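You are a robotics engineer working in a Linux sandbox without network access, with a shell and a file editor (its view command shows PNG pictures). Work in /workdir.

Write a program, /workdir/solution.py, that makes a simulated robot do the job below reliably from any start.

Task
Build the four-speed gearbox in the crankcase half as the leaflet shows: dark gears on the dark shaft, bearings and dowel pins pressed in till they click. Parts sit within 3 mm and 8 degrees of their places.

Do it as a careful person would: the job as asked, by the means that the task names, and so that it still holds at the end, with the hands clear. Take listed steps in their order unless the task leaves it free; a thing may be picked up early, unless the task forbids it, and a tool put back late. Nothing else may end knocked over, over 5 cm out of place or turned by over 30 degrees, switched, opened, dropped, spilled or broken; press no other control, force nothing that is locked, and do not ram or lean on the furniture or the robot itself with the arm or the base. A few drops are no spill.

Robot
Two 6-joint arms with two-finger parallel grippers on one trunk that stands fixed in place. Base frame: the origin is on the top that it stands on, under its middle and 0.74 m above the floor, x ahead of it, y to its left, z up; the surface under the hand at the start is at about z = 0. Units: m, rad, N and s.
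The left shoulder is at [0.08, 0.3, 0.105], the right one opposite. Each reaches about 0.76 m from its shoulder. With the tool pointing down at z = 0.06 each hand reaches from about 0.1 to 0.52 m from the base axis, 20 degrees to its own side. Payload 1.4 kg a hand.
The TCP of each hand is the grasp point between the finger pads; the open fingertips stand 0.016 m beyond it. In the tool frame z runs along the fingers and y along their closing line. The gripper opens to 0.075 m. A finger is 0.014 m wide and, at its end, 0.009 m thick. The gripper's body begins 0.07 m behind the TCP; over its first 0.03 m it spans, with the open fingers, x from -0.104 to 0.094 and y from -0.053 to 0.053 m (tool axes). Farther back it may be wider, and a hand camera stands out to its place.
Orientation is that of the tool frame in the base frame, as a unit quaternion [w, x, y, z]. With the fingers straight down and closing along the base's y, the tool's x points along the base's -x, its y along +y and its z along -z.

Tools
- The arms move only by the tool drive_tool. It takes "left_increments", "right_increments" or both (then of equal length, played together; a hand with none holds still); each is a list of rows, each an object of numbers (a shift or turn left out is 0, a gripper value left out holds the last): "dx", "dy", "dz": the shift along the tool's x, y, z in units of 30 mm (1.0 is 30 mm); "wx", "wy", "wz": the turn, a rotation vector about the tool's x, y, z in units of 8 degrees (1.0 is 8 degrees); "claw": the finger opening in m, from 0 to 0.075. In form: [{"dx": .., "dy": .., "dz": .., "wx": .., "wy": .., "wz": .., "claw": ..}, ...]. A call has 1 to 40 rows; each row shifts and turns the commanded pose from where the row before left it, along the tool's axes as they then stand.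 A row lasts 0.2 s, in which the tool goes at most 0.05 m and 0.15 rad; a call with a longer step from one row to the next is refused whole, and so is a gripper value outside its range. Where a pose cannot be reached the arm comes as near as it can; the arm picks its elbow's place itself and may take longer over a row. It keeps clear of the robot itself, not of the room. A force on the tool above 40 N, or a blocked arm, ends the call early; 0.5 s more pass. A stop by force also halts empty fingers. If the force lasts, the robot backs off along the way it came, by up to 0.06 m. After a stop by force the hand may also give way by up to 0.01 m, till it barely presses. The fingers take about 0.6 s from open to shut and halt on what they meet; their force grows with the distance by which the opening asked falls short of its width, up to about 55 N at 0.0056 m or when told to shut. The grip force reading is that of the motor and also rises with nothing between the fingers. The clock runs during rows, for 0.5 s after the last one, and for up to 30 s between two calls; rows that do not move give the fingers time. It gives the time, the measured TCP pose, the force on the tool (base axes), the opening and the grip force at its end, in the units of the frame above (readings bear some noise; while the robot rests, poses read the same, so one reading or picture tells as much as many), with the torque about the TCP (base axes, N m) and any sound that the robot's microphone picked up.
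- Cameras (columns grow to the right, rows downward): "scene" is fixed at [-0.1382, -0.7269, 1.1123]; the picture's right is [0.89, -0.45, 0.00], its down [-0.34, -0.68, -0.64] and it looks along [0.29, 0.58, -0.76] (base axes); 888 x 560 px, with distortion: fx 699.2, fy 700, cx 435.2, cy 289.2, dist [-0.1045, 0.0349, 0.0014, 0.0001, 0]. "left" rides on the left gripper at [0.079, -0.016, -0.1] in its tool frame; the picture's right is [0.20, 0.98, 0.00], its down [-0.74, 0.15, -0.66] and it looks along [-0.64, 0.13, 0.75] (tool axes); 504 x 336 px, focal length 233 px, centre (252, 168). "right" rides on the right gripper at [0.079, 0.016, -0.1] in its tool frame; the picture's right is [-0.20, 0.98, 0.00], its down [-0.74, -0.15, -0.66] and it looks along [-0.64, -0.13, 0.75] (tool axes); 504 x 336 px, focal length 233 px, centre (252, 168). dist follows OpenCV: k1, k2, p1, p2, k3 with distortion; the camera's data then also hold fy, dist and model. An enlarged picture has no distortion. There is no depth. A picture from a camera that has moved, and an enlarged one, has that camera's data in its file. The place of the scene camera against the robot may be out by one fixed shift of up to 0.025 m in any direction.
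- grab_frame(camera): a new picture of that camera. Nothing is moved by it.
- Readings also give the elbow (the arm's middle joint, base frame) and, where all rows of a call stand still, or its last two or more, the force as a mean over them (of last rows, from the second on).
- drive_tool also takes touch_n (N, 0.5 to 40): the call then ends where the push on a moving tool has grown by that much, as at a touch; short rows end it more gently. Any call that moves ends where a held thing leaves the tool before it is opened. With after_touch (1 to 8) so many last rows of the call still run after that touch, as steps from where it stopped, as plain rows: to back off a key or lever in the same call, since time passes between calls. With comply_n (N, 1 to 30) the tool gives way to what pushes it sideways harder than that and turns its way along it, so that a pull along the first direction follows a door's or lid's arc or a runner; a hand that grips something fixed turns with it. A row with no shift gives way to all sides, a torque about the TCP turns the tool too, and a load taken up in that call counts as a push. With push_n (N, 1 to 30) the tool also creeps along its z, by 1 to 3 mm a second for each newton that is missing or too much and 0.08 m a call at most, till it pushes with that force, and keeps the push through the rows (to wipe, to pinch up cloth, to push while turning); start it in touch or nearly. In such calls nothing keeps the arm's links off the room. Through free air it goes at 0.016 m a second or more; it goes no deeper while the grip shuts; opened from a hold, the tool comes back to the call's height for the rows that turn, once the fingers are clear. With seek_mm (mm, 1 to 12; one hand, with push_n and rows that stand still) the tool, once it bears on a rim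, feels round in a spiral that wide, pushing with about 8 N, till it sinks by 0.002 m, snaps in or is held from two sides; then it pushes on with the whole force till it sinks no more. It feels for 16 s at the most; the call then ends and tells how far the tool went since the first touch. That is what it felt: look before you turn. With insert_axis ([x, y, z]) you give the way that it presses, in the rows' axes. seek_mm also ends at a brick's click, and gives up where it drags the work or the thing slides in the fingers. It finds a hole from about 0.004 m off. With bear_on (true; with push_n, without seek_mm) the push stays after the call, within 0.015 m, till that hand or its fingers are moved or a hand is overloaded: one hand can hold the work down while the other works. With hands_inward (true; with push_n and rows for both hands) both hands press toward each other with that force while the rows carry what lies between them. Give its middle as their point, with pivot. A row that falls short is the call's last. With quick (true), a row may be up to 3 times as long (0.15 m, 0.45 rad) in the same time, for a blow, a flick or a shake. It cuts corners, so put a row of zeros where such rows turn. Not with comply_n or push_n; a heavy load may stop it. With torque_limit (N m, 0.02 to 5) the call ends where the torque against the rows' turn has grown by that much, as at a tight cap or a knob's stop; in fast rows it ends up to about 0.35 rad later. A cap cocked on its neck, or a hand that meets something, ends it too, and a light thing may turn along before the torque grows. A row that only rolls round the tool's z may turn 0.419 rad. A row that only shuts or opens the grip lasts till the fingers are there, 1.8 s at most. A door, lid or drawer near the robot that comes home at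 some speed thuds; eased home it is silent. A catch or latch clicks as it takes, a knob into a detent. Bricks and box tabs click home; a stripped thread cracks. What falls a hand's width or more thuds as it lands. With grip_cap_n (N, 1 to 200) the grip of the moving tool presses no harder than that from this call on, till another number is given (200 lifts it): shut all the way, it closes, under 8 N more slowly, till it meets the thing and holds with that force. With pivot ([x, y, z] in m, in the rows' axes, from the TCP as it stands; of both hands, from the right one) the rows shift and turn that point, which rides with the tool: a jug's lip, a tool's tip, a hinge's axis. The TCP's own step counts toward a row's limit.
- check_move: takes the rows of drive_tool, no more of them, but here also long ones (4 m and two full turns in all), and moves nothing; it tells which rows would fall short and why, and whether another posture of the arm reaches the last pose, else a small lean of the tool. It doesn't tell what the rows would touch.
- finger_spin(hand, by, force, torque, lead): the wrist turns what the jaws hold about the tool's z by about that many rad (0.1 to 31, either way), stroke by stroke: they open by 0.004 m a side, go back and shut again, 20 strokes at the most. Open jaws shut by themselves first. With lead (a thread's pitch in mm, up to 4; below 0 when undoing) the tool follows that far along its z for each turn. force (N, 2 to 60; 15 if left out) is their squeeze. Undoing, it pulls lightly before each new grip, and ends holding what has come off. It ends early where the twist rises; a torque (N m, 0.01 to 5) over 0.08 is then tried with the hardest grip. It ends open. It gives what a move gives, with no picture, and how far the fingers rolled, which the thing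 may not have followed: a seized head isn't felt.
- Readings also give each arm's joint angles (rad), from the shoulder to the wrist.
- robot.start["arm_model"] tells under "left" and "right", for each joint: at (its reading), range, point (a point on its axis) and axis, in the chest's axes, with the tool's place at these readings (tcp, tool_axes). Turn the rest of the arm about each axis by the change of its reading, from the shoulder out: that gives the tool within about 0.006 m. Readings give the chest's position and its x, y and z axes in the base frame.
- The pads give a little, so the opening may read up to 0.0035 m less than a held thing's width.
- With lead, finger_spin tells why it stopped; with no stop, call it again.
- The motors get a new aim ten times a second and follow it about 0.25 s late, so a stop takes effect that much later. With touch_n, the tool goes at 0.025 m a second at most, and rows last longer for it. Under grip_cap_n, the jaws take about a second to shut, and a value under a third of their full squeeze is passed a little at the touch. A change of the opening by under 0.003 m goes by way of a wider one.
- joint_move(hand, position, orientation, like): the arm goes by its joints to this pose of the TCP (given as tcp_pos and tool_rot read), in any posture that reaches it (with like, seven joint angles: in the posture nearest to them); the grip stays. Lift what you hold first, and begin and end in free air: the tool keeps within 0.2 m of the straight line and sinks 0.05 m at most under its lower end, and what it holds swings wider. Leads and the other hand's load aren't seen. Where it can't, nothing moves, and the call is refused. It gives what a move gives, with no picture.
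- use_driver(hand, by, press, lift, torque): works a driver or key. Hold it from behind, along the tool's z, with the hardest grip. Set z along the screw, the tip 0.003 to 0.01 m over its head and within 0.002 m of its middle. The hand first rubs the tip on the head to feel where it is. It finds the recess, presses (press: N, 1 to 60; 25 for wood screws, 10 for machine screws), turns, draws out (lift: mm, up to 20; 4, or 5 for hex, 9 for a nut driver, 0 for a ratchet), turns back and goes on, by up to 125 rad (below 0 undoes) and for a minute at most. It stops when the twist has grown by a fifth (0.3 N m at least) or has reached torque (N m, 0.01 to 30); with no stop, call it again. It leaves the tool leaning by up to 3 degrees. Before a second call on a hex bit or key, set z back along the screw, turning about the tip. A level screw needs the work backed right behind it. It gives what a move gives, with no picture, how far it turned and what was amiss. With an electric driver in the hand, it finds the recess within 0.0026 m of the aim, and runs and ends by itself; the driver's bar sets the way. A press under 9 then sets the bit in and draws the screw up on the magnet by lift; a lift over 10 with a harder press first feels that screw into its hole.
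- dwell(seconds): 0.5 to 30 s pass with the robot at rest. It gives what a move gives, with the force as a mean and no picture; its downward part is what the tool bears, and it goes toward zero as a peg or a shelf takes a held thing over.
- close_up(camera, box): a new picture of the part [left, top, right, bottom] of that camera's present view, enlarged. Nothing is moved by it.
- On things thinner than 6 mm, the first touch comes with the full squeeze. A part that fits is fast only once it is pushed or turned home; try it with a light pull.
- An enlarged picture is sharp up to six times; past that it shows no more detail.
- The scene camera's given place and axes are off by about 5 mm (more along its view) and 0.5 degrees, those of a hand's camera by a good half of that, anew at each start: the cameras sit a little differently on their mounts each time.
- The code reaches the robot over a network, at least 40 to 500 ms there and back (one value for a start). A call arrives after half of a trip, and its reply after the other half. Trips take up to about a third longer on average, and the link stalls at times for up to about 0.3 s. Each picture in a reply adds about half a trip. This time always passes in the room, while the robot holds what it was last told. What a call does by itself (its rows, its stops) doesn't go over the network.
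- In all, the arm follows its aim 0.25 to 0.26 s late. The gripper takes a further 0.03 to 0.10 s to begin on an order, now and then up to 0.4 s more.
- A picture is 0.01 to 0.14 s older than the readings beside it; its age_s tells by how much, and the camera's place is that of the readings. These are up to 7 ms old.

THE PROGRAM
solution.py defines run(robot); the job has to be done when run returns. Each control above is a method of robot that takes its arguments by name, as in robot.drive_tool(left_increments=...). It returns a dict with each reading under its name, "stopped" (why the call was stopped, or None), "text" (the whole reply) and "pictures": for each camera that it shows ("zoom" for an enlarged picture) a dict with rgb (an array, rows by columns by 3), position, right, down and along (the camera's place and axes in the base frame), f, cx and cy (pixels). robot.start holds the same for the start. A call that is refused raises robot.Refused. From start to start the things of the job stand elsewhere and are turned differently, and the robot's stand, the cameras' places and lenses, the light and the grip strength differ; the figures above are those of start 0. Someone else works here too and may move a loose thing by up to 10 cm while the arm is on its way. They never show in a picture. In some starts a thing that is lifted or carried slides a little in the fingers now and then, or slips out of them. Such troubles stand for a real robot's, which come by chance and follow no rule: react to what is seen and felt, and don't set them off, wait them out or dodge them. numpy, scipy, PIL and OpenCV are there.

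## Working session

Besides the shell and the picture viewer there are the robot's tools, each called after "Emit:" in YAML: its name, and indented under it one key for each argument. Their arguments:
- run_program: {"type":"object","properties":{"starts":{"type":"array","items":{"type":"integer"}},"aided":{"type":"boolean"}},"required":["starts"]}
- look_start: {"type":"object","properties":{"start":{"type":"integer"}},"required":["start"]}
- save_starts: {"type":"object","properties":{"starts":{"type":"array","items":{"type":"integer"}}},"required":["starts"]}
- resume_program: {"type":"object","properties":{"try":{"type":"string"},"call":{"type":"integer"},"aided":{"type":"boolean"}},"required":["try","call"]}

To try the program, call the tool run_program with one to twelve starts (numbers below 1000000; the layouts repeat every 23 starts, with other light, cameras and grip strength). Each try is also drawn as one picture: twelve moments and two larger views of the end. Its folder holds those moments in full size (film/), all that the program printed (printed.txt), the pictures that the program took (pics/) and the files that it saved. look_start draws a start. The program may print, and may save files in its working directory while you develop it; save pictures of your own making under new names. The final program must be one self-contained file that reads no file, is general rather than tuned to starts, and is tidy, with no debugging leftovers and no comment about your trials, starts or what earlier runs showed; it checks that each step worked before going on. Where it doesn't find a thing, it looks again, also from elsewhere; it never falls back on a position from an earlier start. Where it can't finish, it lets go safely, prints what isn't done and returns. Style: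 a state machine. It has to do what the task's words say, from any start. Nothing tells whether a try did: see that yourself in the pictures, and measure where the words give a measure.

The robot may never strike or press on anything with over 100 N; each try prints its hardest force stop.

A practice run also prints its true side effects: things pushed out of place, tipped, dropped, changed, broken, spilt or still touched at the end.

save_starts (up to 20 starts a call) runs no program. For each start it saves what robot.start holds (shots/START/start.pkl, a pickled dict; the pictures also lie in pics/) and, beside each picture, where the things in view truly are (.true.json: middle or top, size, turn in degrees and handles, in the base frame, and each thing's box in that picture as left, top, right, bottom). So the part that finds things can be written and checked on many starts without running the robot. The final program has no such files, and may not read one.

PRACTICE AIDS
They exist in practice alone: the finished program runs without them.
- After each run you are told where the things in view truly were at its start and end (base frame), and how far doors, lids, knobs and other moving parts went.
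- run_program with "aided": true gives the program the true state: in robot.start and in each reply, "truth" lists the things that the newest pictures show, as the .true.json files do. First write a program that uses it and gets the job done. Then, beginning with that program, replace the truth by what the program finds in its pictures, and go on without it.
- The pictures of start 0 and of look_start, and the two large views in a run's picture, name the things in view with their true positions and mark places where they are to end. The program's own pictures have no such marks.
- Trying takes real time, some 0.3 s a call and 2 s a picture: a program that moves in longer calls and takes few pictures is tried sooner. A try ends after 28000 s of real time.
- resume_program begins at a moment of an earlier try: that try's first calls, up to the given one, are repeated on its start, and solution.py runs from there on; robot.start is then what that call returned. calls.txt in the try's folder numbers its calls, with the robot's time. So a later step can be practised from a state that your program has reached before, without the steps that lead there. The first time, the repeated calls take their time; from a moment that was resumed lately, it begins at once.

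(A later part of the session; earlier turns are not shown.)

```bash
cd /workdir && cat src/b_shapes.py src/c_vision.py
```

```text
# ---------------------------------------------------------------- shapes (sizes in mm)

def circle(radius, height, spacing, centre=(0, 0)):
    """Points and tangents round a level circle."""
    count = max(16, int(2 * np.pi * radius / spacing))
    angles = (np.arange(count) + 0.5) * 2 * np.pi / count
    outward = np.stack([np.cos(angles), np.sin(angles), 0 * angles], 1)
    return outward * radius + [*centre, height], np.cross(UP, outward)


def polyline(corners, spacing):
    """Points and tangents evenly spread along a chain of straight lines."""
    corners = np.asarray(corners, float)
    lengths = np.r_[0, np.cumsum(np.linalg.norm(np.diff(corners, axis=0), axis=1))]
    count = max(1, int(round(lengths[-1] / spacing)))
    stations = (np.arange(count) + 0.5) * lengths[-1] / count
    index = np.searchsorted(lengths, stations) - 1
    tangents = unit(corners[index + 1] - corners[index])
    return corners[index] + tangents * (stations - lengths[index])[:, None], tangents


def joined(curves):
    return np.vstack([points for points, _ in curves]), np.vstack([tangents for _, tangents in curves])


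class Convex:
    """The convex hull of some points."""

    def __init__(self, corners):
        self.corners = np.asarray(corners, float) * MM
        self.planes = np.unique(ConvexHull(self.corners).equations.round(7), axis=0)

    def distance(self, points):
        return (points @ self.planes[:, :3].T + self.planes[:, 3]).max(-1)

    def hides(self, points, eye, margin):
        height = points @ self.planes[:, :3].T + self.planes[:, 3] - margin
        rate = (eye - points) @ self.planes[:, :3].T
        crossing = -height / np.where(np.abs(rate) < 1e-12, 1e-12, rate)
        enter = np.where(rate < 0, crossing, 0).max(1)
        leave = np.where(rate >= 0, crossing, 1).min(1)
        return np.maximum(enter, 0) < np.minimum(leave, 1)


class Turned:
    """A body of revolution, from its profile (radius, height) taken from the top inside outward and down."""
    grain = 0.6 * MM

    def __init__(self, profile, teeth=0, face=0.0, spacing=2.0):
        self.profile = np.array(profile, float) * MM
        self.teeth, self.face, self.spacing = teeth, face * MM, spacing * MM
        self.radius, self.height = self.profile.max(0)
        self.middle = np.array([0, 0, self.height / 2])
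        self.drums = [(r0, z1, z0) for (r0, z0), (r1, z1) in zip(self.profile, self.profile[1:])
                      if r0 == r1 and z0 > z1]
        steps = unit(np.diff(self.profile, axis=0))
        normals = np.stack([-steps[:, 1], steps[:, 0]], 1)
        self.rims = []
        for index, (radius, height) in enumerate(self.profile):
            if radius > 0 and not (teeth and radius == self.radius):
                self.rims.append((*circle(radius, height, self.spacing), normals[max(index - 1, 0):index + 1]))
        self.flanks = self.tooth_flanks() if teeth else None

    def tooth_flanks(self):
        pitch, flanks = 2 * np.pi / self.teeth, []
        for tooth in range(self.teeth):
            for side in (-1, 1):
                ends = [(self.radius - 3.0 * MM, 0.34), (self.radius, 0.10)]
                flanks.append(polyline([(radius * np.cos((tooth + side * share) * pitch),
                                         radius * np.sin((tooth + side * share) * pitch), self.face)
                                        for radius, share in ends], self.spacing))
        return joined(flanks)

    def edges(self, eye):
        curves = []
        for points, tangents, normals in self.rims:
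            sight = unit(eye - points)
            facing = (sight * np.cross(tangents, UP)).sum(1)[:, None] * normals[:, 0] + sight[:, 2:] * normals[:, 1]
            keep = facing.max(1) > 0.05
            curves.append((points[keep], tangents[keep]))
        for radius, low, high in self.drums:
            if high - low > 4 * MM and np.hypot(*eye[:2]) > radius and not (self.teeth and radius == self.radius):
                for side in (-1, 1):
                    angle = np.arctan2(eye[1], eye[0]) + side * np.arccos(radius / np.hypot(*eye[:2]))
                    foot = radius * np.array([np.cos(angle), np.sin(angle), 0])
                    curves.append(polyline([foot + low * UP, foot + high * UP], 0.75 * self.spacing))
        if self.teeth:
            curves.append(self.flanks)
        points, tangents = joined(curves)
        keep = ~self.hides(points, eye, -0.15 * MM)
        return points[keep], tangents[keep]

    def hides(self, points, eye, margin):
        ray = eye - points
        a, b = (ray[:, :2] ** 2).sum(1) + 1e-15, (points[:, :2] * ray[:, :2]).sum(1)
        rise = np.where(np.abs(ray[:, 2]) < 1e-9, 1e-9, ray[:, 2])
        hidden = np.zeros(len(points), bool)
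        for radius, low, high in self.drums:
            root = np.sqrt(np.maximum(b * b - a * ((points[:, :2] ** 2).sum(1) - (radius + margin) ** 2), 0))
            t0, t1 = (low - margin - points[:, 2]) / rise, (high + margin - points[:, 2]) / rise
            enter = np.maximum(np.maximum((-b - root) / a, np.minimum(t0, t1)), 0)
            hidden |= enter < np.minimum(np.minimum((-b + root) / a, np.maximum(t0, t1)), 1)
        return hidden


def ring(bore, radius, height, chamfer, marks=(), spacing=2.0):
    """A chamfered ring; marks are the radii of circles that show on its face."""
    top = [(r, height) for r in (bore + chamfer, *marks, radius - chamfer)]
    return Turned([(bore, height - chamfer), *top, (radius, height - chamfer), (radius, chamfer)], spacing=spacing)


def rounded(corners, inset):
    """The outline of a polygon whose corners (x, y, radius) are rounded, moved inward by inset."""
    corners, outline = np.array(corners, float), []
    for before, (x, y, radius), after in zip(np.roll(corners, 1, 0), corners, np.roll(corners, -1, 0)):
        a, b = unit(before[:2] - (x, y)), unit(after[:2] - (x, y))
        half = np.arccos(a @ b) / 2
        centre = (x, y) + unit(a + b) * radius / np.sin(half)
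        angles = np.arctan2(a[0], -a[1]) + np.linspace(0, np.pi - 2 * half, 7)
        outline += list(centre + (radius - inset) * np.stack([np.cos(angles), np.sin(angles)], 1))
    return np.array(outline)
# ---------------------------------------------------------------- fitting shapes to pictures

class View:
    """A picture, its lens, the pose of its camera and what hides things from it."""
    DIRECTIONS = 12

    def __init__(self, picture):
        left, _, right = np.linalg.svd(np.array([picture[key] for key in ("right", "down", "along")], float).T)
        self.pose = pose(picture["position"], left @ right)
        self.focal = np.array([picture["f"], picture.get("fy", picture["f"])], float)
        self.centre = np.array([picture["cx"], picture["cy"]]) - 0.5
        self.distortion = picture.get("dist")
        self.rgb = np.asarray(picture["rgb"], np.float32)
        self.size = np.array(self.rgb.shape[1::-1])
        self.blockers = []
        self.cache = {}

    @property
    def eye(self):
        return self.pose[:3, 3]

    def distort(self, plane):
        if self.distortion is None:
            return plane
        k1, k2, p1, p2, k3 = self.distortion
        x, y = np.clip(plane[..., 0], -1.3, 1.3), np.clip(plane[..., 1], -1.3, 1.3)
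        r2 = x * x + y * y
        gain = 1 + r2 * (k1 + r2 * (k2 + r2 * k3))
        return np.stack([x * gain + 2 * p1 * x * y + p2 * (r2 + 2 * x * x),
                         y * gain + p1 * (r2 + 2 * y * y) + 2 * p2 * x * y], -1)

    def project(self, points):
        local = apply(inverse(self.pose), points)
        return self.distort(local[..., :2] / np.maximum(local[..., 2:], 1e-4)) * self.focal + self.centre

    def on_plane(self, pixels, height):
        """Where the rays through these pixels meet a level plane."""
        wanted = (np.asarray(pixels, float) - self.centre) / self.focal
        plane = wanted
        for _ in range(6):
            plane = plane + wanted - self.distort(plane)
        rays = np.concatenate([plane, np.ones_like(plane[..., :1])], -1) @ self.pose[:3, :3].T
        return self.eye + rays * (height - self.eye[2]) / np.minimum(rays[..., 2:], -1e-3)

    def scale(self, point):
        """Pixels to a metre at this point."""
        return self.focal[0] / max((point - self.eye) @ self.pose[:3, 2], 0.02)

    def contains(self, pixels, border=2):
        return np.all((pixels >= border) & (pixels < self.size - border - 1), axis=-1)

    def sees(self, points):
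        clear = self.contains(self.project(points))
        for shape, frame in self.blockers:
            back = inverse(frame)
            clear &= ~shape.hides(apply(back, points), apply(back, self.eye), 0.7 * MM)
        return clear

    def gradients(self, shrink=1):
        """Colour gradients along x and y and the local brightness, as seven channels."""
        if ("gradients", shrink) not in self.cache:
            image = self.rgb
            if shrink > 1:
                image = cv2.resize(image, None, fx=1 / shrink, fy=1 / shrink, interpolation=cv2.INTER_AREA)
            image = cv2.GaussianBlur(image, (0, 0), 0.8)
            grey = image.mean(2, keepdims=True)
            image = grey + 2 * (image - grey)
            level = cv2.GaussianBlur(grey, (0, 0), 2.5) + 40
            self.cache["gradients", shrink] = (cv2.Sobel(image, -1, 1, 0, scale=1 / 8),
                                               cv2.Sobel(image, -1, 0, 1, scale=1 / 8), level)
        return self.cache["gradients", shrink]

    def edge_maps(self, shrink):
        """For each direction, how surely an edge with that normal runs by each pixel."""
        if ("maps", shrink) not in self.cache:
            gx, gy, level = self.gradients(shrink)
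            xx, xy, yy = (gx * gx).mean(2), (gx * gy).mean(2), (gy * gy).mean(2)
            size = np.sqrt(xx + yy)
            normal = 0.5 * np.arctan2(2 * xy, xx - yy)
            strength = edge_strength(size / level) * np.clip(size / (cv2.dilate(size, np.ones((3, 3))) + 1e-6), 0, 1) ** 3
            maps = []
            for k in range(self.DIRECTIONS):
                match = strength * np.maximum(np.cos(2 * (normal - k * np.pi / self.DIRECTIONS)), 0) ** 3
                maps.append(cv2.GaussianBlur(cv2.dilate(match.astype(np.float32), np.ones((2, 2))), (0, 0), 0.6))
            self.cache["maps", shrink] = np.array(maps)
        return self.cache["maps", shrink]

    def tinted(self, points, tint):
        """For rows of points, how far the colour at each lies within a tint's ranges."""
        if tint not in self.cache:
            red, green, blue = np.moveaxis(np.log(cv2.GaussianBlur(self.rgb, (0, 0), 0.7) + 12), -1, 0)
            a, b = red - green, blue - green
            self.cache[tint] = ((a > tint[0]) & (a < tint[1]) & (b > tint[2]) & (b < tint[3])).astype(np.float32)
        return sample(self.cache[tint], self.project(points))


def edge_strength(contrast):
    return contrast ** 2 / (contrast ** 2 + 0.018 ** 2)


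def sample(image, pixels):
    pixels = pixels.astype(np.float32)
    return cv2.remap(image, pixels[..., 0], pixels[..., 1], cv2.INTER_LINEAR, borderMode=cv2.BORDER_REPLICATE)


def visible_edges(view, shape, frame):
    """The points and directions of the shape's edges that the view shows, in the shape's frame."""
    points, tangents = shape.edges(apply(inverse(frame), view.eye))
    keep = view.sees(apply(frame, points))
    return points[keep], tangents[keep]


def image_edges(view, frame, points, tangents):
    pixels = view.project(apply(frame, points))
    along = unit(view.project(apply(frame, points + 0.1 * MM * tangents)) - pixels)
    return pixels, np.stack([-along[:, 1], along[:, 0]], 1)


def nearest_edges(view, pixels, normals, reach):
    """Across each outline point, the offset to the likeliest edge and that edge's strength."""
    gx, gy, level = view.gradients()
    steps = np.arange(-np.ceil(2 * reach) - 2, np.ceil(2 * reach) + 3)
    line = pixels[:, None] + steps[None, :, None] * normals[:, None]
    gx, gy, nx, ny = sample(gx, line), sample(gy, line), normals[:, 0, None, None], normals[:, 1, None, None]
    across = np.sqrt(((gx * nx + gy * ny) ** 2).mean(2))
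    along = np.sqrt(((gy * nx - gx * ny) ** 2).mean(2))
    before, middle, after = across[:, :-2], across[:, 1:-1], across[:, 2:]
    contrast = middle / sample(level, line)[:, 1:-1]
    strength = edge_strength(contrast) * (middle ** 2 / (middle ** 2 + along[:, 1:-1] ** 2 + 1e-9)) ** 3
    strength *= (middle >= before) & (middle > after)
    offset = steps[1:-1] + np.clip(0.5 * (before - after) / np.minimum(before + after - 2 * middle, -1e-6), -0.5, 0.5)
    best = np.argmax(strength * contrast ** 0.3 * np.exp(-0.5 * (offset / reach) ** 2), axis=1)
    rows = np.arange(len(pixels))
    return offset[rows, best], strength[rows, best]


@dataclass
class Fit:
    """A shape's pose, the share of its visible outline found there, and how well the pose is fixed."""
    frame: np.ndarray
    quality: float = 0.0
    count: int = 0
    information: np.ndarray = None


def refine(views, shape, frame, spread, reach, prior=None):
    """Moves a shape until its outline lies on the pictures' edges; spread is the prior's uncertainty."""
    prior = frame if prior is None else prior
    stiffness = np.diag(1 / np.asarray(spread, float) ** 2)
    result = Fit(frame)
    for number, width in enumerate(np.r_[np.geomspace(max(reach, 1.2), 1.2, 6), 1.2, 1.2]):
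        if number % 3 == 0:
            outlines = [(view, *visible_edges(view, shape, frame)) for view in views]
            outlines = [outline for outline in outlines if len(outline[1]) >= 8]
            if not outlines:
                return result
        slopes, offsets, strengths = [], [], []
        for view, points, tangents in outlines:
            pixels, normals = image_edges(view, frame, points, tangents)
            offset, strength = nearest_edges(view, pixels, normals, width)
            world = apply(frame, points)
            shift = np.stack([((view.project(world + 1e-5 * axis) - pixels) * normals).sum(1) / 1e-5
                              for axis in frame[:3, :3].T], 1)
            slopes.append(np.hstack([shift, np.cross(points, shift)]))
            offsets.append(offset)
            strengths.append(strength * view.contains(pixels))
        slope, offset, strength = np.vstack(slopes), np.concatenate(offsets), np.concatenate(strengths)
        step, pull = np.zeros(6), stiffness @ twist_between(frame, prior)
        for _ in range(3):
            weight = strength / (1 + ((offset - slope @ step) / width) ** 2) ** 2 / width ** 2
            information = slope.T @ (weight[:, None] * slope) * min(1.0, 80 / len(offset))
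            push = slope.T @ (weight * offset) * min(1.0, 80 / len(offset))
            step = np.linalg.solve(information + stiffness, push + pull)
        frame = nudged(frame, step)
        quality = np.mean(strength * np.exp(-0.5 * ((offset - slope @ step) / 1.2) ** 2))
        result = Fit(frame, float(quality), len(offset), information)
    return result


def slide(view, shape, frame, radius, count, level=False):
    """Slides the outline over the picture by up to radius (m), across the view or level; the best scores and frames."""
    points, tangents = visible_edges(view, shape, frame)
    if len(points) < 12:
        return []
    middle = apply(frame, shape.middle)
    scale = view.scale(middle)
    shrink = int(np.clip(round(scale * shape.grain), 1, 4))
    every = max(1, len(points) // 150)
    pixels, normals = image_edges(view, frame, points[::every], tangents[::every])
    maps = view.edge_maps(shrink)
    span = int(np.ceil(radius * scale / shrink))
    bins = np.rint(np.arctan2(normals[:, 1], normals[:, 0]) / np.pi * view.DIRECTIONS).astype(int) % view.DIRECTIONS
    total = np.zeros((2 * span + 1, 2 * span + 1), np.float32)
    for (x, y), k in zip(((pixels + 0.5) / shrink + 0.5).astype(int).tolist(), bins.tolist()):
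        x0, y0 = max(x - span, 0), max(y - span, 0)
        patch = maps[k, y0:y + span + 1, x0:x + span + 1]
        x0, y0 = x0 - x + span, y0 - y + span
        total[y0:y0 + patch.shape[0], x0:x0 + patch.shape[1]] += patch
    rows, columns = np.nonzero(total >= cv2.dilate(total, np.ones((5, 5))))
    hits = []
    for index in np.argsort(-total[rows, columns])[:count]:
        shift = np.array([columns[index] - span, rows[index] - span]) * shrink
        move = view.on_plane(view.project(middle) + shift, middle[2]) - middle if level \
            else view.pose[:3, :2] @ shift / scale
        hits.append((total[rows[index], columns[index]] / len(pixels), pose(move) @ frame))
    return hits


def variants(view, shape, frame, angle, share):
    """The frame, also tipped toward the camera and spun by an angle, and nearer or farther by a share."""
    middle, steps = apply(frame, shape.middle), (0, -1, 1)
    return [pose(middle + (middle - view.eye) * share * far, rotation(view.pose[:3, 0] * angle * tip))
            @ pose(-middle) @ frame @ about(2, angle * spin) for far in steps for tip in steps for spin in steps]


def locate(view, shape, frame, spread, radius, tries=3, level=False, starts=None):
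    """Finds a shape within radius (m) of a frame or of other starts, whichever way its teeth stand."""
    spins = np.arange(4) * np.pi / 2 / shape.teeth if shape.teeth else [0.0]
    hits = [hit for start in starts or [frame] for spin in spins
            for hit in slide(view, shape, start @ about(2, spin), radius, tries, level)]
    hits.sort(key=lambda hit: -hit[0])
    reach = 2.0 * np.clip(round(view.scale(apply(frame, shape.middle)) * shape.grain), 1, 4)
    fits = [refine([view], shape, start, spread, reach, frame @ about(2, twist_between(frame, start)[5]))
            for _, start in hits[:tries]]
    best = max(fits, key=lambda fit: fit.quality, default=Fit(frame))
    if best.quality > 0.35 and not level:
        prior = frame @ about(2, twist_between(frame, best.frame)[5])
        best = max(best, refine([view], shape, best.frame, spread, 1.5 * reach, prior), key=lambda fit: fit.quality)
    return best
```

```bash
cd /workdir && cat dev/hooks.py; cat dev/extra.py; cat dev/st.py; cat dev/t6.py; head -c 9000 runs/014_start5/log.txt
```

```text
# ======== development hooks
import os, time, pickle, traceback, json
np.set_printoptions(precision=1, suppress=True, linewidth=200)
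_log = open("log.txt", "w")
_now = {"t": 0.0, "pic": 0, "truth": None, "depth": 0, "job": None, "call": 0, "known": {}}
os.makedirs("ov", exist_ok=True)
def L(*a):
    print(f"{_now['call']:4d} {_now['t']:6.1f}", *a, file=_log, flush=True)
def mm(v): return np.round(np.asarray(v) * 1000, 1)
def dg(v): return np.round(np.degrees(v), 1)
TRUE={'shaft bearing':'bearing','dark main shaft':'main shaft','bright counter shaft':'counter shaft','kick starter shaft':'kick shaft','white-ringed bright gear':'white bright gear',
'red-ringed bright gear':'red bright gear','red-ringed dark gear':'red dark gear','yellow-ringed bright gear':'yellow bright gear','yellow-ringed dark gear':'yellow dark gear',
'blue-ringed bright gear':'blue bright gear','blue-ringed dark gear':'blue dark gear'}
class Spy:
    def __init__(s, r):
        s.r = r; s.start = r.start; s.Refused = r.Refused; s.cmd = {h: s.P(r.start, h) for h in ("left", "right")}; s.rec = []
    def P(s, rep, h):
        w, x, y, z = rep[h + "_tool_rot"]; return pose(rep[h + "_tcp_pos"], Rotation.from_quat([x, y, z, w]).as_matrix())
    def __getattr__(s, name):
        def call(**k):
            try: rep = getattr(s.r, name)(**k)
            except s.r.Refused as e:
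                L("REFUSED", name, e); raise
            _now["call"] += 1
            if "time_s" in rep: _now["t"] = rep["time_s"]
            if rep.get("truth"): _now["truth"] = rep["truth"]
            _now["text"] = rep.get("text")
            if name == "joint_move": x = k["orientation"]; s.cmd[k["hand"]] = pose(k["position"], Rotation.from_quat(x[1:] + x[:1]).as_matrix())
            if name not in ("grab_frame", "close_up", "check_move", "joint_move"):
                h = "left" if "left_increments" in k or k.get("hand") == "left" else "right"
                for r_ in k.get(h + "_increments", []): s.cmd[h] = nudged(s.cmd[h], (np.array([r_.get(a, 0) for a in ("dx", "dy", "dz", "wx", "wy", "wz")]) * np.repeat([.03, 8 * DEG], 3)).round(4))
                s.rec.append((_now["call"], h, s.cmd[h], s.P(rep, h), rep[h + "_wrist_force"], rep[h + "_wrist_torque"], rep["stopped"]))
                opts = {a: b for a, b in k.items() if "increments" not in a}
                extra = {a: b for a, b in rep.items() if not a.startswith(("left", "right", "chest")) and a not in ("text", "pictures", "time_s", "truth", "stopped")}
                if VERBOSE or rep["stopped"] or opts or extra:
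                    L("    .", name[:5], h[0], len(k.get(h + "_increments", [])), opts or "", "p", mm(rep[h + "_tcp_pos"]), "F", np.array(rep[h + "_wrist_force"]), "w", mm(rep[h + "_gripper_width"]), rep[h + "_grasp_force"], rep["stopped"] or "", extra or "")
                if opts or rep["stopped"]: L("    TEXT", [l for l in rep["text"].split("\n") if not l.startswith(("left", "right", "chest", "time_s", "truth"))])
            return rep
        return call
def _name(shape):
    return next((n for n, k in KINDS.items() if k.shape is shape), type(shape).__name__)
def overlay(view, shape, frame, label):
    im = np.clip(view.rgb[..., ::-1], 0, 255).astype(np.uint8).copy()
    for u in view.project(apply(frame, visible_edges(view, shape, frame)[0])):
        if abs(u).max() < 5000: cv2.circle(im, (int(u[0] * 8), int(u[1] * 8)), 6, (255, 0, 255), -1, cv2.LINE_AA, 3)
    cv2.putText(im, label, (3, 28), 0, .45, (0, 255, 255), 1)
    cv2.imwrite(f"ov/{_now['call']:04d}_{_now['pic'] % 10}.jpg", im); _now["pic"] += 1
def _wrapfit(fn, which):
    def w(view, shape, frame, *a, **k):
        _now["depth"] += 1
        try: fit = fn(view, shape, frame, *a, **k)
        finally: _now["depth"] -= 1
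        if _now["depth"] == 0:
            v = view[0] if isinstance(view, list) else view
            t = twist_between(frame, fit.frame)
            L("  fit", _name(shape), f"q{fit.quality:.2f} n{fit.count}", "d", mm((fit.frame - frame)[:3, 3]), dg(t[3:]), "at", mm(fit.frame[:3, 3]), "z", dg(fit.frame[:2, 2]))
            overlay(v, shape, fit.frame, f"{_name(shape)} {fit.quality:.2f}")
        return fit
    return w
locate = _wrapfit(locate, 0); refine = _wrapfit(refine, 1)
def _quiet(fn):
    def w(*a, **k):
        _now["depth"] += 1
        try: return fn(*a, **k)
        finally: _now["depth"] -= 1
    return w
_detect = _quiet(detect); Lookout.find_case = _quiet(Lookout.find_case); Lookout.find_card = _quiet(Lookout.find_card)
def detect(view, region, names, known, fallen=False):
    r = _detect(view, region, names, known, fallen)
    L("  detect", len(names), "; ".join(f"{q.name}{'' if q.standing else ' LYING'} {mm(q.place[:2]).round()} {q.evidence:.0f}" for q in r))
    pickle.dump((view.pose, region[0, 0], region[-1, -1], names), open(f"ov/{_now['call']:04d}_detect.pkl", "wb"))
    return r
_examine = examine
def examine(view, part):
    top = _now["depth"] == 0; r = _quiet(_examine)(view, part)
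    if top: L("  rival", r.name, round(r.evidence), "own", round(_now["job"].plan.part.evidence))
    return r
_reaches = Arm.reaches
def reaches(self, frame):
    r = _reaches(self, frame)
    if not r: L("  REACH", _now["text"])
    return r
Arm.reaches = reaches
_centre = Arm.centre
def centre(self, point, target, height, tolerance, **k):
    c = _now["call"]; r = _centre(self, point, target, height, tolerance, **k); ch, w = self.fine_change(point, target)
    L("  centre", r, _now["call"] - c, mm((w * np.sign(ch))[[3, 4]]), "h", mm(apply(self.tool, point)[2] - target[2] - height)); _now["target"] = target; return r
Arm.centre = centre
_lower = Arm.lower
def lower(self, point, height, **k):
    _lower(self, point, height, **k); L("  lower", mm(apply(self.tool, point) - _now["target"]), "aim", mm(height - _now["target"][2]), "F", self.force)
Arm.lower = lower
_nudge = Arm.nudge
def nudge(self, change, rows=1, free=True):
    q = self.joints; _nudge(self, change, rows, free)
    if free and VERBOSE: L("    nudge", mm(change[[1, 3, 4]]), "got", mm(self.joints - q), "sag", mm(self.sag), "band", mm(self.band))
Arm.nudge = nudge
_bear = Arm.bear
def bear(self, n): _bear(self, n); L("  bear", n, self.force, mm(self.tool[:3, 3]), self.clicked)
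Arm.bear = bear
_line = Arm.line
def line(self, goal, *a, **k):
    _line(self, goal, *a, **k)
    if not k.get("free", True): L("  contact line miss", mm(apply(self.tool, TIP * UP) - apply(goal, TIP * UP)), "F", self.force)
Arm.line = line
def truth_near(name, place):
    T = [t for t in _now["truth"] or [] if TRUE.get(t["name"], t["name"]) == name]
    if T:
        t = min(T, key=lambda t: np.linalg.norm(np.array(t["centre"][:2]) - place[:2]))
        return f"truth {mm(t['centre'])} tilt {t['tilt']} z {mm(t['foot_top_z'])}"
    return ""
def _wrapstate(name):
    fn = getattr(Job, name)
    def w(self):
        _now["job"] = self; n = 19 - len(self.steps)
        if name == "choose" and self.tries == 0: save_state(self)
        L(name.upper(), (self.step.kind, self.step.hole) if self.steps and name == "choose" else "")
        try:
            r = fn(self)
            if name == "grasp" and n in DROP:
                h = self.hand; h.line(raised(h.tool, DROP.pop(n))); L("  TEST DROP"); h.grip(h.opening + 0.012); h.grip(0)
        except Exception as e:
            L("  EXC", repr(e), [f"{f.name}:{f.lineno}" for f in traceback.extract_tb(e.__traceback__)][1:]); raise
        p, h = self.plan, self.hand
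        if name in ("survey", "search"):
            L("  case", mm(self.bench.case[:3, 3]) if self.bench.case is not None else None, "card", mm(self.bench.card[:3, 3]) if self.bench.card is not None else None, "missing", self.missing())
            L("  ", "; ".join(f"{q.name}{'' if q.standing else ' LYING'} {mm(q.place[:2]).round()} {q.evidence:.0f}" for q in self.bench.loose))
        if name == "choose" and self.steps and p is not None and r is not State.SEARCH:
            L("  plan", p.hand.name, f"relay {mm(p.stop.place)} {p.stop.standing}" if p.stop else "", f"cost {p.cost:.1f} tilt {dg(np.arctan2(-p.hold[0, 2], -p.hold[2, 2]))} spin {dg(heading(p.spin[:2, 0]))} from {mm(p.part.place[:2])} {'' if p.part.standing else 'LYING'}")
        if name in ("grasp", "carry") and h.part is not None: L("  hold", mm(h.hold[:3, 3]), dg(h.hold[:2, 2]), "w", mm(h.opening), f"short {mm(self.short)} spin {dg(heading(self.goal[:2, 0]))}" if self.goal is not None else "")
        if name in ("enter", "insert"): L("  height", mm(self.height()))
        if name in ("approach", "check"): L("  ", truth_near(p.part.name, p.part.place))
        if name == "inspect" and self.askew: L("  askew", self.askew[1].name, mm(self.askew[0]))
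        if STOP_AFTER and name == "check" and 19 - len(self.steps) >= STOP_AFTER: return State.RETIRE
        return r
    setattr(Job, name, w)
for _s in State:
    if _s is not State.DONE: _wrapstate(_s.name.lower())
def save_state(job):
    n = 19 - len(job.steps)
    arms = [dict(values=a.calibration.values, covariance=a.calibration.covariance, learnt_at=a.calibration.learnt_at, mount=a.mount, stated=a.stated_mount, commanded=a.commanded, sag=a.sag, band=a.band) for a in job.hands]
    b = job.bench
    P = lambda parts: [(q.name, q.frame, q.evidence, q.brightness) for q in parts]
    pickle.dump(dict(n=n, call=_now["call"], arms=arms, case=b.case, card=b.card, holder=b.holder, loose=P(b.loose), built=P(b.built), scene=job.lookout.whole.pose, arm=job.hand.name if job.hand else None), open(f"state{n:02d}.pkl", "wb"))
def run(robot):
    t0 = time.time(); job = Job(Spy(robot))
    import contextlib, io
    try:
        with contextlib.redirect_stdout(io.StringIO()) as out: job.run()
        L(out.getvalue()[:300])
    finally:
        pickle.dump(job.robot.rec, open("rec.pkl", "wb"))
        for a in job.hands: L("calib", a.name, mm(a.sag), mm(a.band), dg(a.calibration.values[:13]), mm(a.calibration.values[13:16]), dg(a.calibration.values[16:19]))
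        print("left", len(job.steps), "t", _now["t"], "real", round(time.time() - t0))

_run=run
def run(robot):
    DROP.update({(np.float64(-0.104), np.float64(-0.349), np.float64(0.936)): {2: 0.001, 5: 0.001, 17: 0.03}, (np.float64(0.081), np.float64(0.384), np.float64(0.908)): {3: 0.001, 14: 0.08, 16: 0.001, 18: 0.001}, (np.float64(-0.397), np.float64(-0.694), np.float64(0.864)): {0: 0.09, 2: 0.03, 5: 0.03, 7: 0.09, 16: 0.03}}.get(tuple(round(x,3) for x in robot.start["pictures"]["scene"]["position"]),{}));_run(robot)
from common import *
def load_state(run,n,start=None):
    st=int(run.split('start')[1])%23 if start is None else start
    class R: start=pickle.load(open(f'/workdir/shots/{st if st<12 else 0}/start.pkl','rb'))
    job=Job(R());d=pickle.load(open(f'/workdir/runs/{run}/state{n:02d}.pkl','rb'))
    for a,s in zip(job.hands,d['arms']):
        c=a.calibration;c.values,c.covariance,c.learnt_at,a.mount=s['values'],s['covariance'],s['learnt_at'],s['mount']
    b=job.bench;b.case,b.card,b.holder=d['case'],d['card'],d['holder'];b.loose=[Part(*p) for p in d['loose']];b.built=[Part(*p) for p in d['built']]
    job.steps=job.steps[n:];job.lookout.whole.pose=d['scene'];return job

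def pic_of(run,call):
    calls=[l.split() for l in open(f'/workdir/runs/{run}/calls.txt') if l.strip()]
    shots=[int(c[0]) for c in calls if c[-1] in('close_up','grab_frame')]
    files=sorted((f[:-4] for f in glob.glob(f'/workdir/runs/{run}/pics/*.png') if not f.split('/')[-1].startswith('000')),key=lambda f:int(f.split('/')[-1].split('_')[0]))
    return files[shots.index(call)]
def hand_view(job,run,call,arm,opening=None):
    """the view of that call, in the bench frame by the state's calibration"""
    v=loadv(pic_of(run,call));a=next(x for x in job.hands if x.name==arm);job.hand=a
    d=pickle.load(open(f'/workdir/runs/{run}/state00.pkl','rb'))['arms'][job.hands.index(a)]
    a.joints=solve(a.side,v.pose@inverse(d['stated']));v.pose=a.tool@a.mount
    if opening is not None: a.opening=opening;v.blockers=[(Fingers(opening),a.tool)]
    return v
def arm_at(run,call):
    return [r[1] for r in pickle.load(open(f'/workdir/runs/{run}/rec.pkl','rb')) if r[0]<=call][-1]
def state_after(run,call):
    ns=[(int(f[-6:-4]),pickle.load(open(f,'rb'))['call']) for f in sorted(glob.glob(f'/workdir/runs/{run}/state*.pkl'))]
    return next((n for n,c in ns if c>=call),ns[-1][0])
from st import *
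run=sys.argv[1];a,b=int(sys.argv[2]),int(sys.argv[3]);job=load_state(run,state_after(run,a)-1)
rec={r[0]:r for r in pickle.load(open(f'/workdir/runs/{run}/rec.pkl','rb'))}
calls={int(l.split()[0]):l.split()[-1] for l in open(f'/workdir/runs/{run}/calls.txt') if l.strip()}
for c in range(a,b+1):
    arm=arm_at(run,c);h=next(x for x in job.hands if x.name==arm)
    if c in rec:
        _,hn,cmd,P,F,T,st=rec[c];q=solve(h.side,P)
        print(c,hn[0],(P[:3,3]*1000).round(1),'q',np.degrees(q).round(1),'lead',((solve(h.side,cmd)-q)*1000).round(),'F',F,st or '')
    elif calls.get(c) in('close_up','grab_frame'):
        v=hand_view(job,run,c,arm);print(c,'  pic',(h.reading[:3,3]*1000).round(1),'q',np.degrees(h.joints).round(1),'age',json.load(open(pic_of(run,c)+'.json')).get('age_s'))
    else: print(c,calls.get(c))
   0    0.0 SURVEY 
   5   10.5   case [352.4  98.8   0. ] card [540.2  91.8   0. ] missing ['bearing', 'main shaft', 'counter shaft', 'kick shaft', 'white bright gear', 'red bright gear', 'red dark gear', 'yellow bright gear', 'yellow dark gear', 'blue bright gear', 'blue dark gear', 'spacer ring', 'bronze bush', 'shift drum', 'dowel pin']
   5   10.5    
   5   10.5 SEARCH 
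   6   10.5   detect 15 spacer ring [305. -54.] 119; dowel pin [ 342. -180.] 37; dowel pin [ 291. -245.] 26
   7   10.5   detect 15 blue bright gear [216. 118.] 202; white bright gear [118.  81.] 177; spacer ring [305. -54.] 125
   8   10.5   detect 15 red bright gear [351. 315.] 215; yellow dark gear [281. 432.] 126
   9   10.5   detect 15 shift drum [ 545. -159.] 127; spacer ring [ 490. -297.] 117; dowel pin [ 342. -180.] 36
  10   10.5   detect 15 bearing [502. 197.] 223; red dark gear [420. 274.] 107
  11   10.5   detect 15 red bright gear [351. 315.] 234; yellow bright gear [458. 357.] 207; red dark gear [420. 274.] 112
  14   77.4   detect 6 kick shaft [ 244. -147.] 199
  15   77.4   detect 6 blue bright gear [217. 118.] 196
  16   77.4   detect 6 
  17   77.4   detect 6 counter shaft [455. -61.] 112; main shaft [ 454. -116.] 66
  18   77.4   detect 6 bearing [502. 197.] 226
  19   77.4   detect 6 spacer ring [462. 361.] 68
  21  108.2   fit Fingers q0.67 n284 d [-3.1  0.5  1.8] [-0.3 -0.  -0. ] at [-3.1  0.5  1.8] z [-0.   0.3]
  22  108.2   fit Case q0.67 n863 d [7.3 4.5 0.4] [ 1.3  1.1 -2.6] at [359.7 103.2   0.4] z [ 1.1 -1.4]
  22  108.2   fit Case q0.67 n863 d [7.3 4.5 0.4] [ 1.3  1.1 -2.6] at [359.7 103.2   0.4] z [ 1.1 -1.4]
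  23  108.2   fit Case q0.72 n863 d [-0.4 -0.2  0.4] [-0.   0.3 -0.2] at [352.   98.5   0.4] z [0.3 0. ]
  25  114.8   detect 3 bearing [ 163. -258.] 71
  28  123.6   fit Fingers q0.82 n284 d [ 3.4 -0.2 -2.2] [-0.1  0.   0.2] at [ 3.4 -0.2 -2.2] z [0.  0.1]
  29  123.6   fit Case q0.78 n890 d [14.4 -7.8  4.8] [-1.  -2.4 -1.6] at [366.8  90.9   4.8] z [-2.4  1. ]
  30  123.6   fit Case q0.77 n889 d [ 0.1 -0.1 -0.1] [-0.  -0.1 -0. ] at [352.5  98.6  -0.1] z [-0.1  0. ]
  32  129.6   detect 2 
  34  133.9   detect 2 blue bright gear [214. 119.] 85
  37  143.6   detect 2 
  39  147.4   detect 2 
  42  157.0   detect 2 blue bright gear [219. 113.] 153; bronze bush [252. -14.] 83
  45  167.2   detect 2 
  47  170.1   detect 2 
  50  179.0   detect 2 blue bright gear [216. 117.] 203; spacer ring [249. -10.] 98
  52  183.4   detect 2 spacer ring [282. 441.] 67
  54  186.8   detect 2 spacer ring [278. 439.] 80
  57  194.8   detect 2 
  59  197.4   detect 2 
  62  205.6   detect 2 bronze bush [456. 358.] 67
  64  208.7   detect 2 bronze bush [455. 362.] 90
  64  208.7   case [352.4  98.8   0. ] card [540.2  91.8   0. ] missing ['blue dark gear', 'bronze bush']
  64  208.7    bearing [502. 197.] 226; bearing [ 163. -258.] 71; main shaft [455. -61.] 112; counter shaft [ 454. -116.] 66; kick shaft [ 244. -147.] 199; white bright gear [118.  81.] 177; red bright gear [351. 315.] 234; red dark gear [420. 274.] 112; yellow bright gear [458. 357.] 207; yellow dark gear [281. 432.] 126; blue bright gear [216. 117.] 203; spacer ring [305. -54.] 125; spacer ring [ 490. -297.] 117; shift drum [ 545. -159.] 127; dowel pin [ 342. -180.] 37; dowel pin [ 291. -245.] 26
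  64  208.7 CHOOSE ('bearing', 'main')
  64  208.7   plan left  cost 6.4 tilt 15.0 spin -0.0 from [502.  197.4] 
  64  208.7 APPROACH 
  67  215.4   fit bearing q0.73 n242 d [-2.  -1.1  1.2] [ 0.4 -0.   1.4] at [500.1 196.3   1.2] z [ 0.  -0.4]
  67  215.4   rival bronze bush 0 own 133
  67  215.4   rival yellow dark gear 0 own 133
  67  215.4   rival spacer ring 0 own 133
  67  215.4   rival red dark gear 0 own 133
  68  215.4    truth [ 172. -254.    5.] tilt 0 z [0. 9.]
  68  215.4 GRASP 
  69  217.4   centre True 0 [-0.4  0.8] h -3.7
  71  218.4   fit bearing q0.79 n235 d [ 0.1 -0.1  1. ] [ 0.3 -0.3 -7.9] at [500.8 196.8   1. ] z [-0.3 -0.3]
  73  220.8   centre True 2 [-0.8  1. ] h -0.1
  76  223.4   fit bearing q0.75 n198 d [ 0.5 -1.  -0.3] [ 0.3 -0.2 16.7] at [500.5 196.4  19.9] z [ 0.1 -0.4]
  76  223.4   hold [ 0.8  0.1 22.6] [-14.2  -0.2] w 29.5 
  76  223.4 CARRY 
  78  228.9   fit Case q0.75 n632 d [-0.9 -3.  -0.7] [-0.3  0.   0.1] at [351.5  95.7  -0.7] z [0.  0.3]
  79  228.9   fit bearing q0.77 n198 d [-0.   0.1  0.1] [0.1 0.1 3.2] at [355.3 143.   59.8] z [-0.9 -0.3]
  80  231.6   hold [ 0.9  0.1 22.5] [-14.3  -0.3] w 29.5 short 6.6 spin -72.3
  80  231.6 ALIGN 
  82  233.6   centre True 2 [-0.9 -0.8] h 0.3
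  83  233.6   fit Case q0.74 n575 d [0.1 0.3 0.5] [-0.1 -0.1  0.2] at [352.6  99.    0.5] z [-0.1  0.1]
  84  235.2   centre True 1 [-0.6 -0.4] h -0.0
  84  235.2 ENTER 
  85  237.0   lower [-1.1  0.3 -4.9] aim -7.0 F [-1.8  1.1  0.7]
  85  237.0   height 4.1
  85  237.0 INSERT 
  85  237.0   height 4.1
  85  237.0 RELEASE 
  88  240.6 PRESS 
  90  244.3   fit Case q0.77 n602 d [-0.3 -0.4 -0.8] [ 0.1 -0.  -0.3] at [352.1  98.4  -0.8] z [-0.  -0.1]
  92  247.3   centre True 1 [-0.4  0.8] h 1.5
  93  249.1   lower [-1.1 -0.4  1.3] aim 0.0 F [-1.3  1.2  1.9]
  94  250.5     . drive l 4  p [359.1 132.9  51.8] F [-1.2  0.3  7.6] w 11.6 0.1  {'heard': 'snap'}
  94  250.5   bear 10 [-1.2  0.3  7.6] [351.  139.5  51.2] True
  97  254.3 CHECK 
  98  254.3   fit Case q0.74 n833 d [-0.2  1.   1.2] [-0.  -0.1  0.1] at [352.2  99.8   1.2] z [-0.1  0. ]
  99  254.3   fit bearing q0.64 n223 d [ 0.  -0.2  1.2] [ 0.1 -0.1 -5. ] at [352.7 139.1  27.2] z [-0.1  0.1]
  99  254.3    truth [ 172. -254.    5.] tilt 0 z [0. 9.]
  99  254.3 CHOOSE ('bearing', 'counter')
 100  268.5   plan right  cost 9.6 tilt -10.0 spin -24.0 from [ 163.2 -257.6] 
 100  268.5 APPROACH 
 103  274.9   fit bearing q0.63 n250 d [-1.7 -1.1  0.4] [0.5 0.2 1.4] at [ 161.5 -258.7    0.4] z [ 0.4 -0.3]
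 103  274.9   rival bronze bush 14 own 89
 103  274.9   rival yellow dark gear 0 own 89
 103  274.9   rival spacer ring 0 own 89
 103  274.9   rival red dark gear 0 own 89
 104  274.9    truth [ 172. -254.    5.] tilt 0 z [0. 9.]
 104  274.9 GRASP 
 105  277.1   centre True 0 [-1.2 -0.2] h -0.2
 107  278.3   fit bearing q0.61 n250 d [ 0.9 -0.2 -0.2] [ 0.2  0.3 -0.7] at [ 163.7 -258.4   -0.2] z [ 0.4 -0.1]
 108  279.7   centre True 1 [0.8 0.4] h 0.1
 111  282.3   fit bearing q0.65 n218 d [-0.   0.6  0.4] [ -0.3   0.6 -13.3] at [ 164.3 -257.8   24. ] z [0.1 0.4]
 111  282.3   hold [-1.5 -0.1 21.3] [10.3  0.3] w 29.8 
 111  282.3 CARRY 
 113  289.3   fit Case q0.74 n643 d [-1.2 -0.7  0.7] [ 0.   0.4 -0.1] at [351.2  98.    0.7] z [ 0.4 -0. ]
 114  289.3   fit bearing q0.65 n218 d [-0.   0.1  0.2] [0.4 0.2 2.6] at [352.4 100.3  64.3] z [-0.7 -1.3]
 115  292.0   hold [-1.4 -0.  21.1] [9.9 0.1] w 29.8 short 7.7 spin -60.3
 115  292.0 ALIGN 
 118  295.1   centre True 3 [-0.8  0.3] h 0.9
 119  295.1   fit Case q0.73 n587 d [-0.4 -0.6 -0.2] [-0.   0.3 -0. ] at [352.1  98.2  -0.2] z [0.3 0. ]
 122  298.6   centre True 3 [ 0.6 -0.3] h 1.0
 122  298.6 ENTER 
 123  300.6   lower [ 0.2  0.2 -3.5] aim -7.0 F [-2.6 -2.4  1.4]
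 123  300.6   height 5.5
 123  300.6 INSERT 
 123  300.6   height 5.5
 123  300.6 RELEASE 
 126  303.9 PRESS 
 129  314.9   fit Case q0.74 n793 d [-0.9 -1.9  0.5] [ 0.1  0.1 -0.2] at [351.6  96.9   0.5] z [ 0.1 -0.1]
 130  316.6     . drive r 3  p [362.   92.2  54.3] F [1.9 3.4 1.9] w 12.2 0.1  {'heard': 'snap'}
 137  323.4   centre False 7 [ 0.4 -0.2] h -0.4
 138  325.0   lower [0.5 1.1 7.3] aim 0.0 F [ 0.1 -0.5  1. ]
 139  326.4   bear 10 [-0.3 -1.1  9. ] [356.4  97.6  51.6] False
 140  327.8   bear 17 [-2.1 -1.6 16.2] [356.1  97.3  49.9] False
 141  329.2   bear 23 [-1.1 -0.2 23.7] [353.8  96.1  46.8] False
 142  330.5   bear 28 [-0.9 -0.9 26.6] [351.8  96.   41.2] False
 143  331.8     . drive r 4  p [361.5  95.9  52.3] F [-0.5 -0.5  5.6] w 12.2 0.2 stopped in row 4 (right hand): the arm was blocked (hand on something outside); the commanded pose is now the measured one {'stops so far': 1, 'stopped in row 4 (right hand)': 'the arm was blocked (hand on something outside); the commanded pose is now the measured one'}
 143  331.8     TEXT ['stops so far: 1', 'stopped in row 4 (right hand): the arm was blocked (hand on something outside); the commanded pose is now the measured one']
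 143  331.8   EXC Interrupted('stopped in row 4 (right hand): the arm was blocked (hand on something outside); the commanded pose is now the measured one') ['press:2107', 'press:983', 'bear:2322', 'bear:970', 'command:905', 'send:1595', 'send:887']
 143  331.8 RECOVER 
 144  332.6     . drive r 1  p [361.8  96.   52.8] F [-0.2  0.1  3.5] w 12.2 0.1  {'stops so far': 1}
 145  333.5     . drive r 1  p [360.6  93.   53.2] F [-0.3 -1.1  3.3] w 19.9 0.0  {'stops so far': 1}
 146  335.5     . drive r 7  p [357.9  89.6  70.9] F [-1.4 -1.9 -1. ] w 20.3 0.1  {'stops so far': 1}
 147  336.3 CHECK 
 148  336.3   fit Case q0.73 n831 d [-1.5  1.1  0.7] [ 0.1 -0.   0.1] at [350.9  99.9   0.7] z [-0.  -0.1]
 149  336.3   fit bearing q0.43 n197 d 
```

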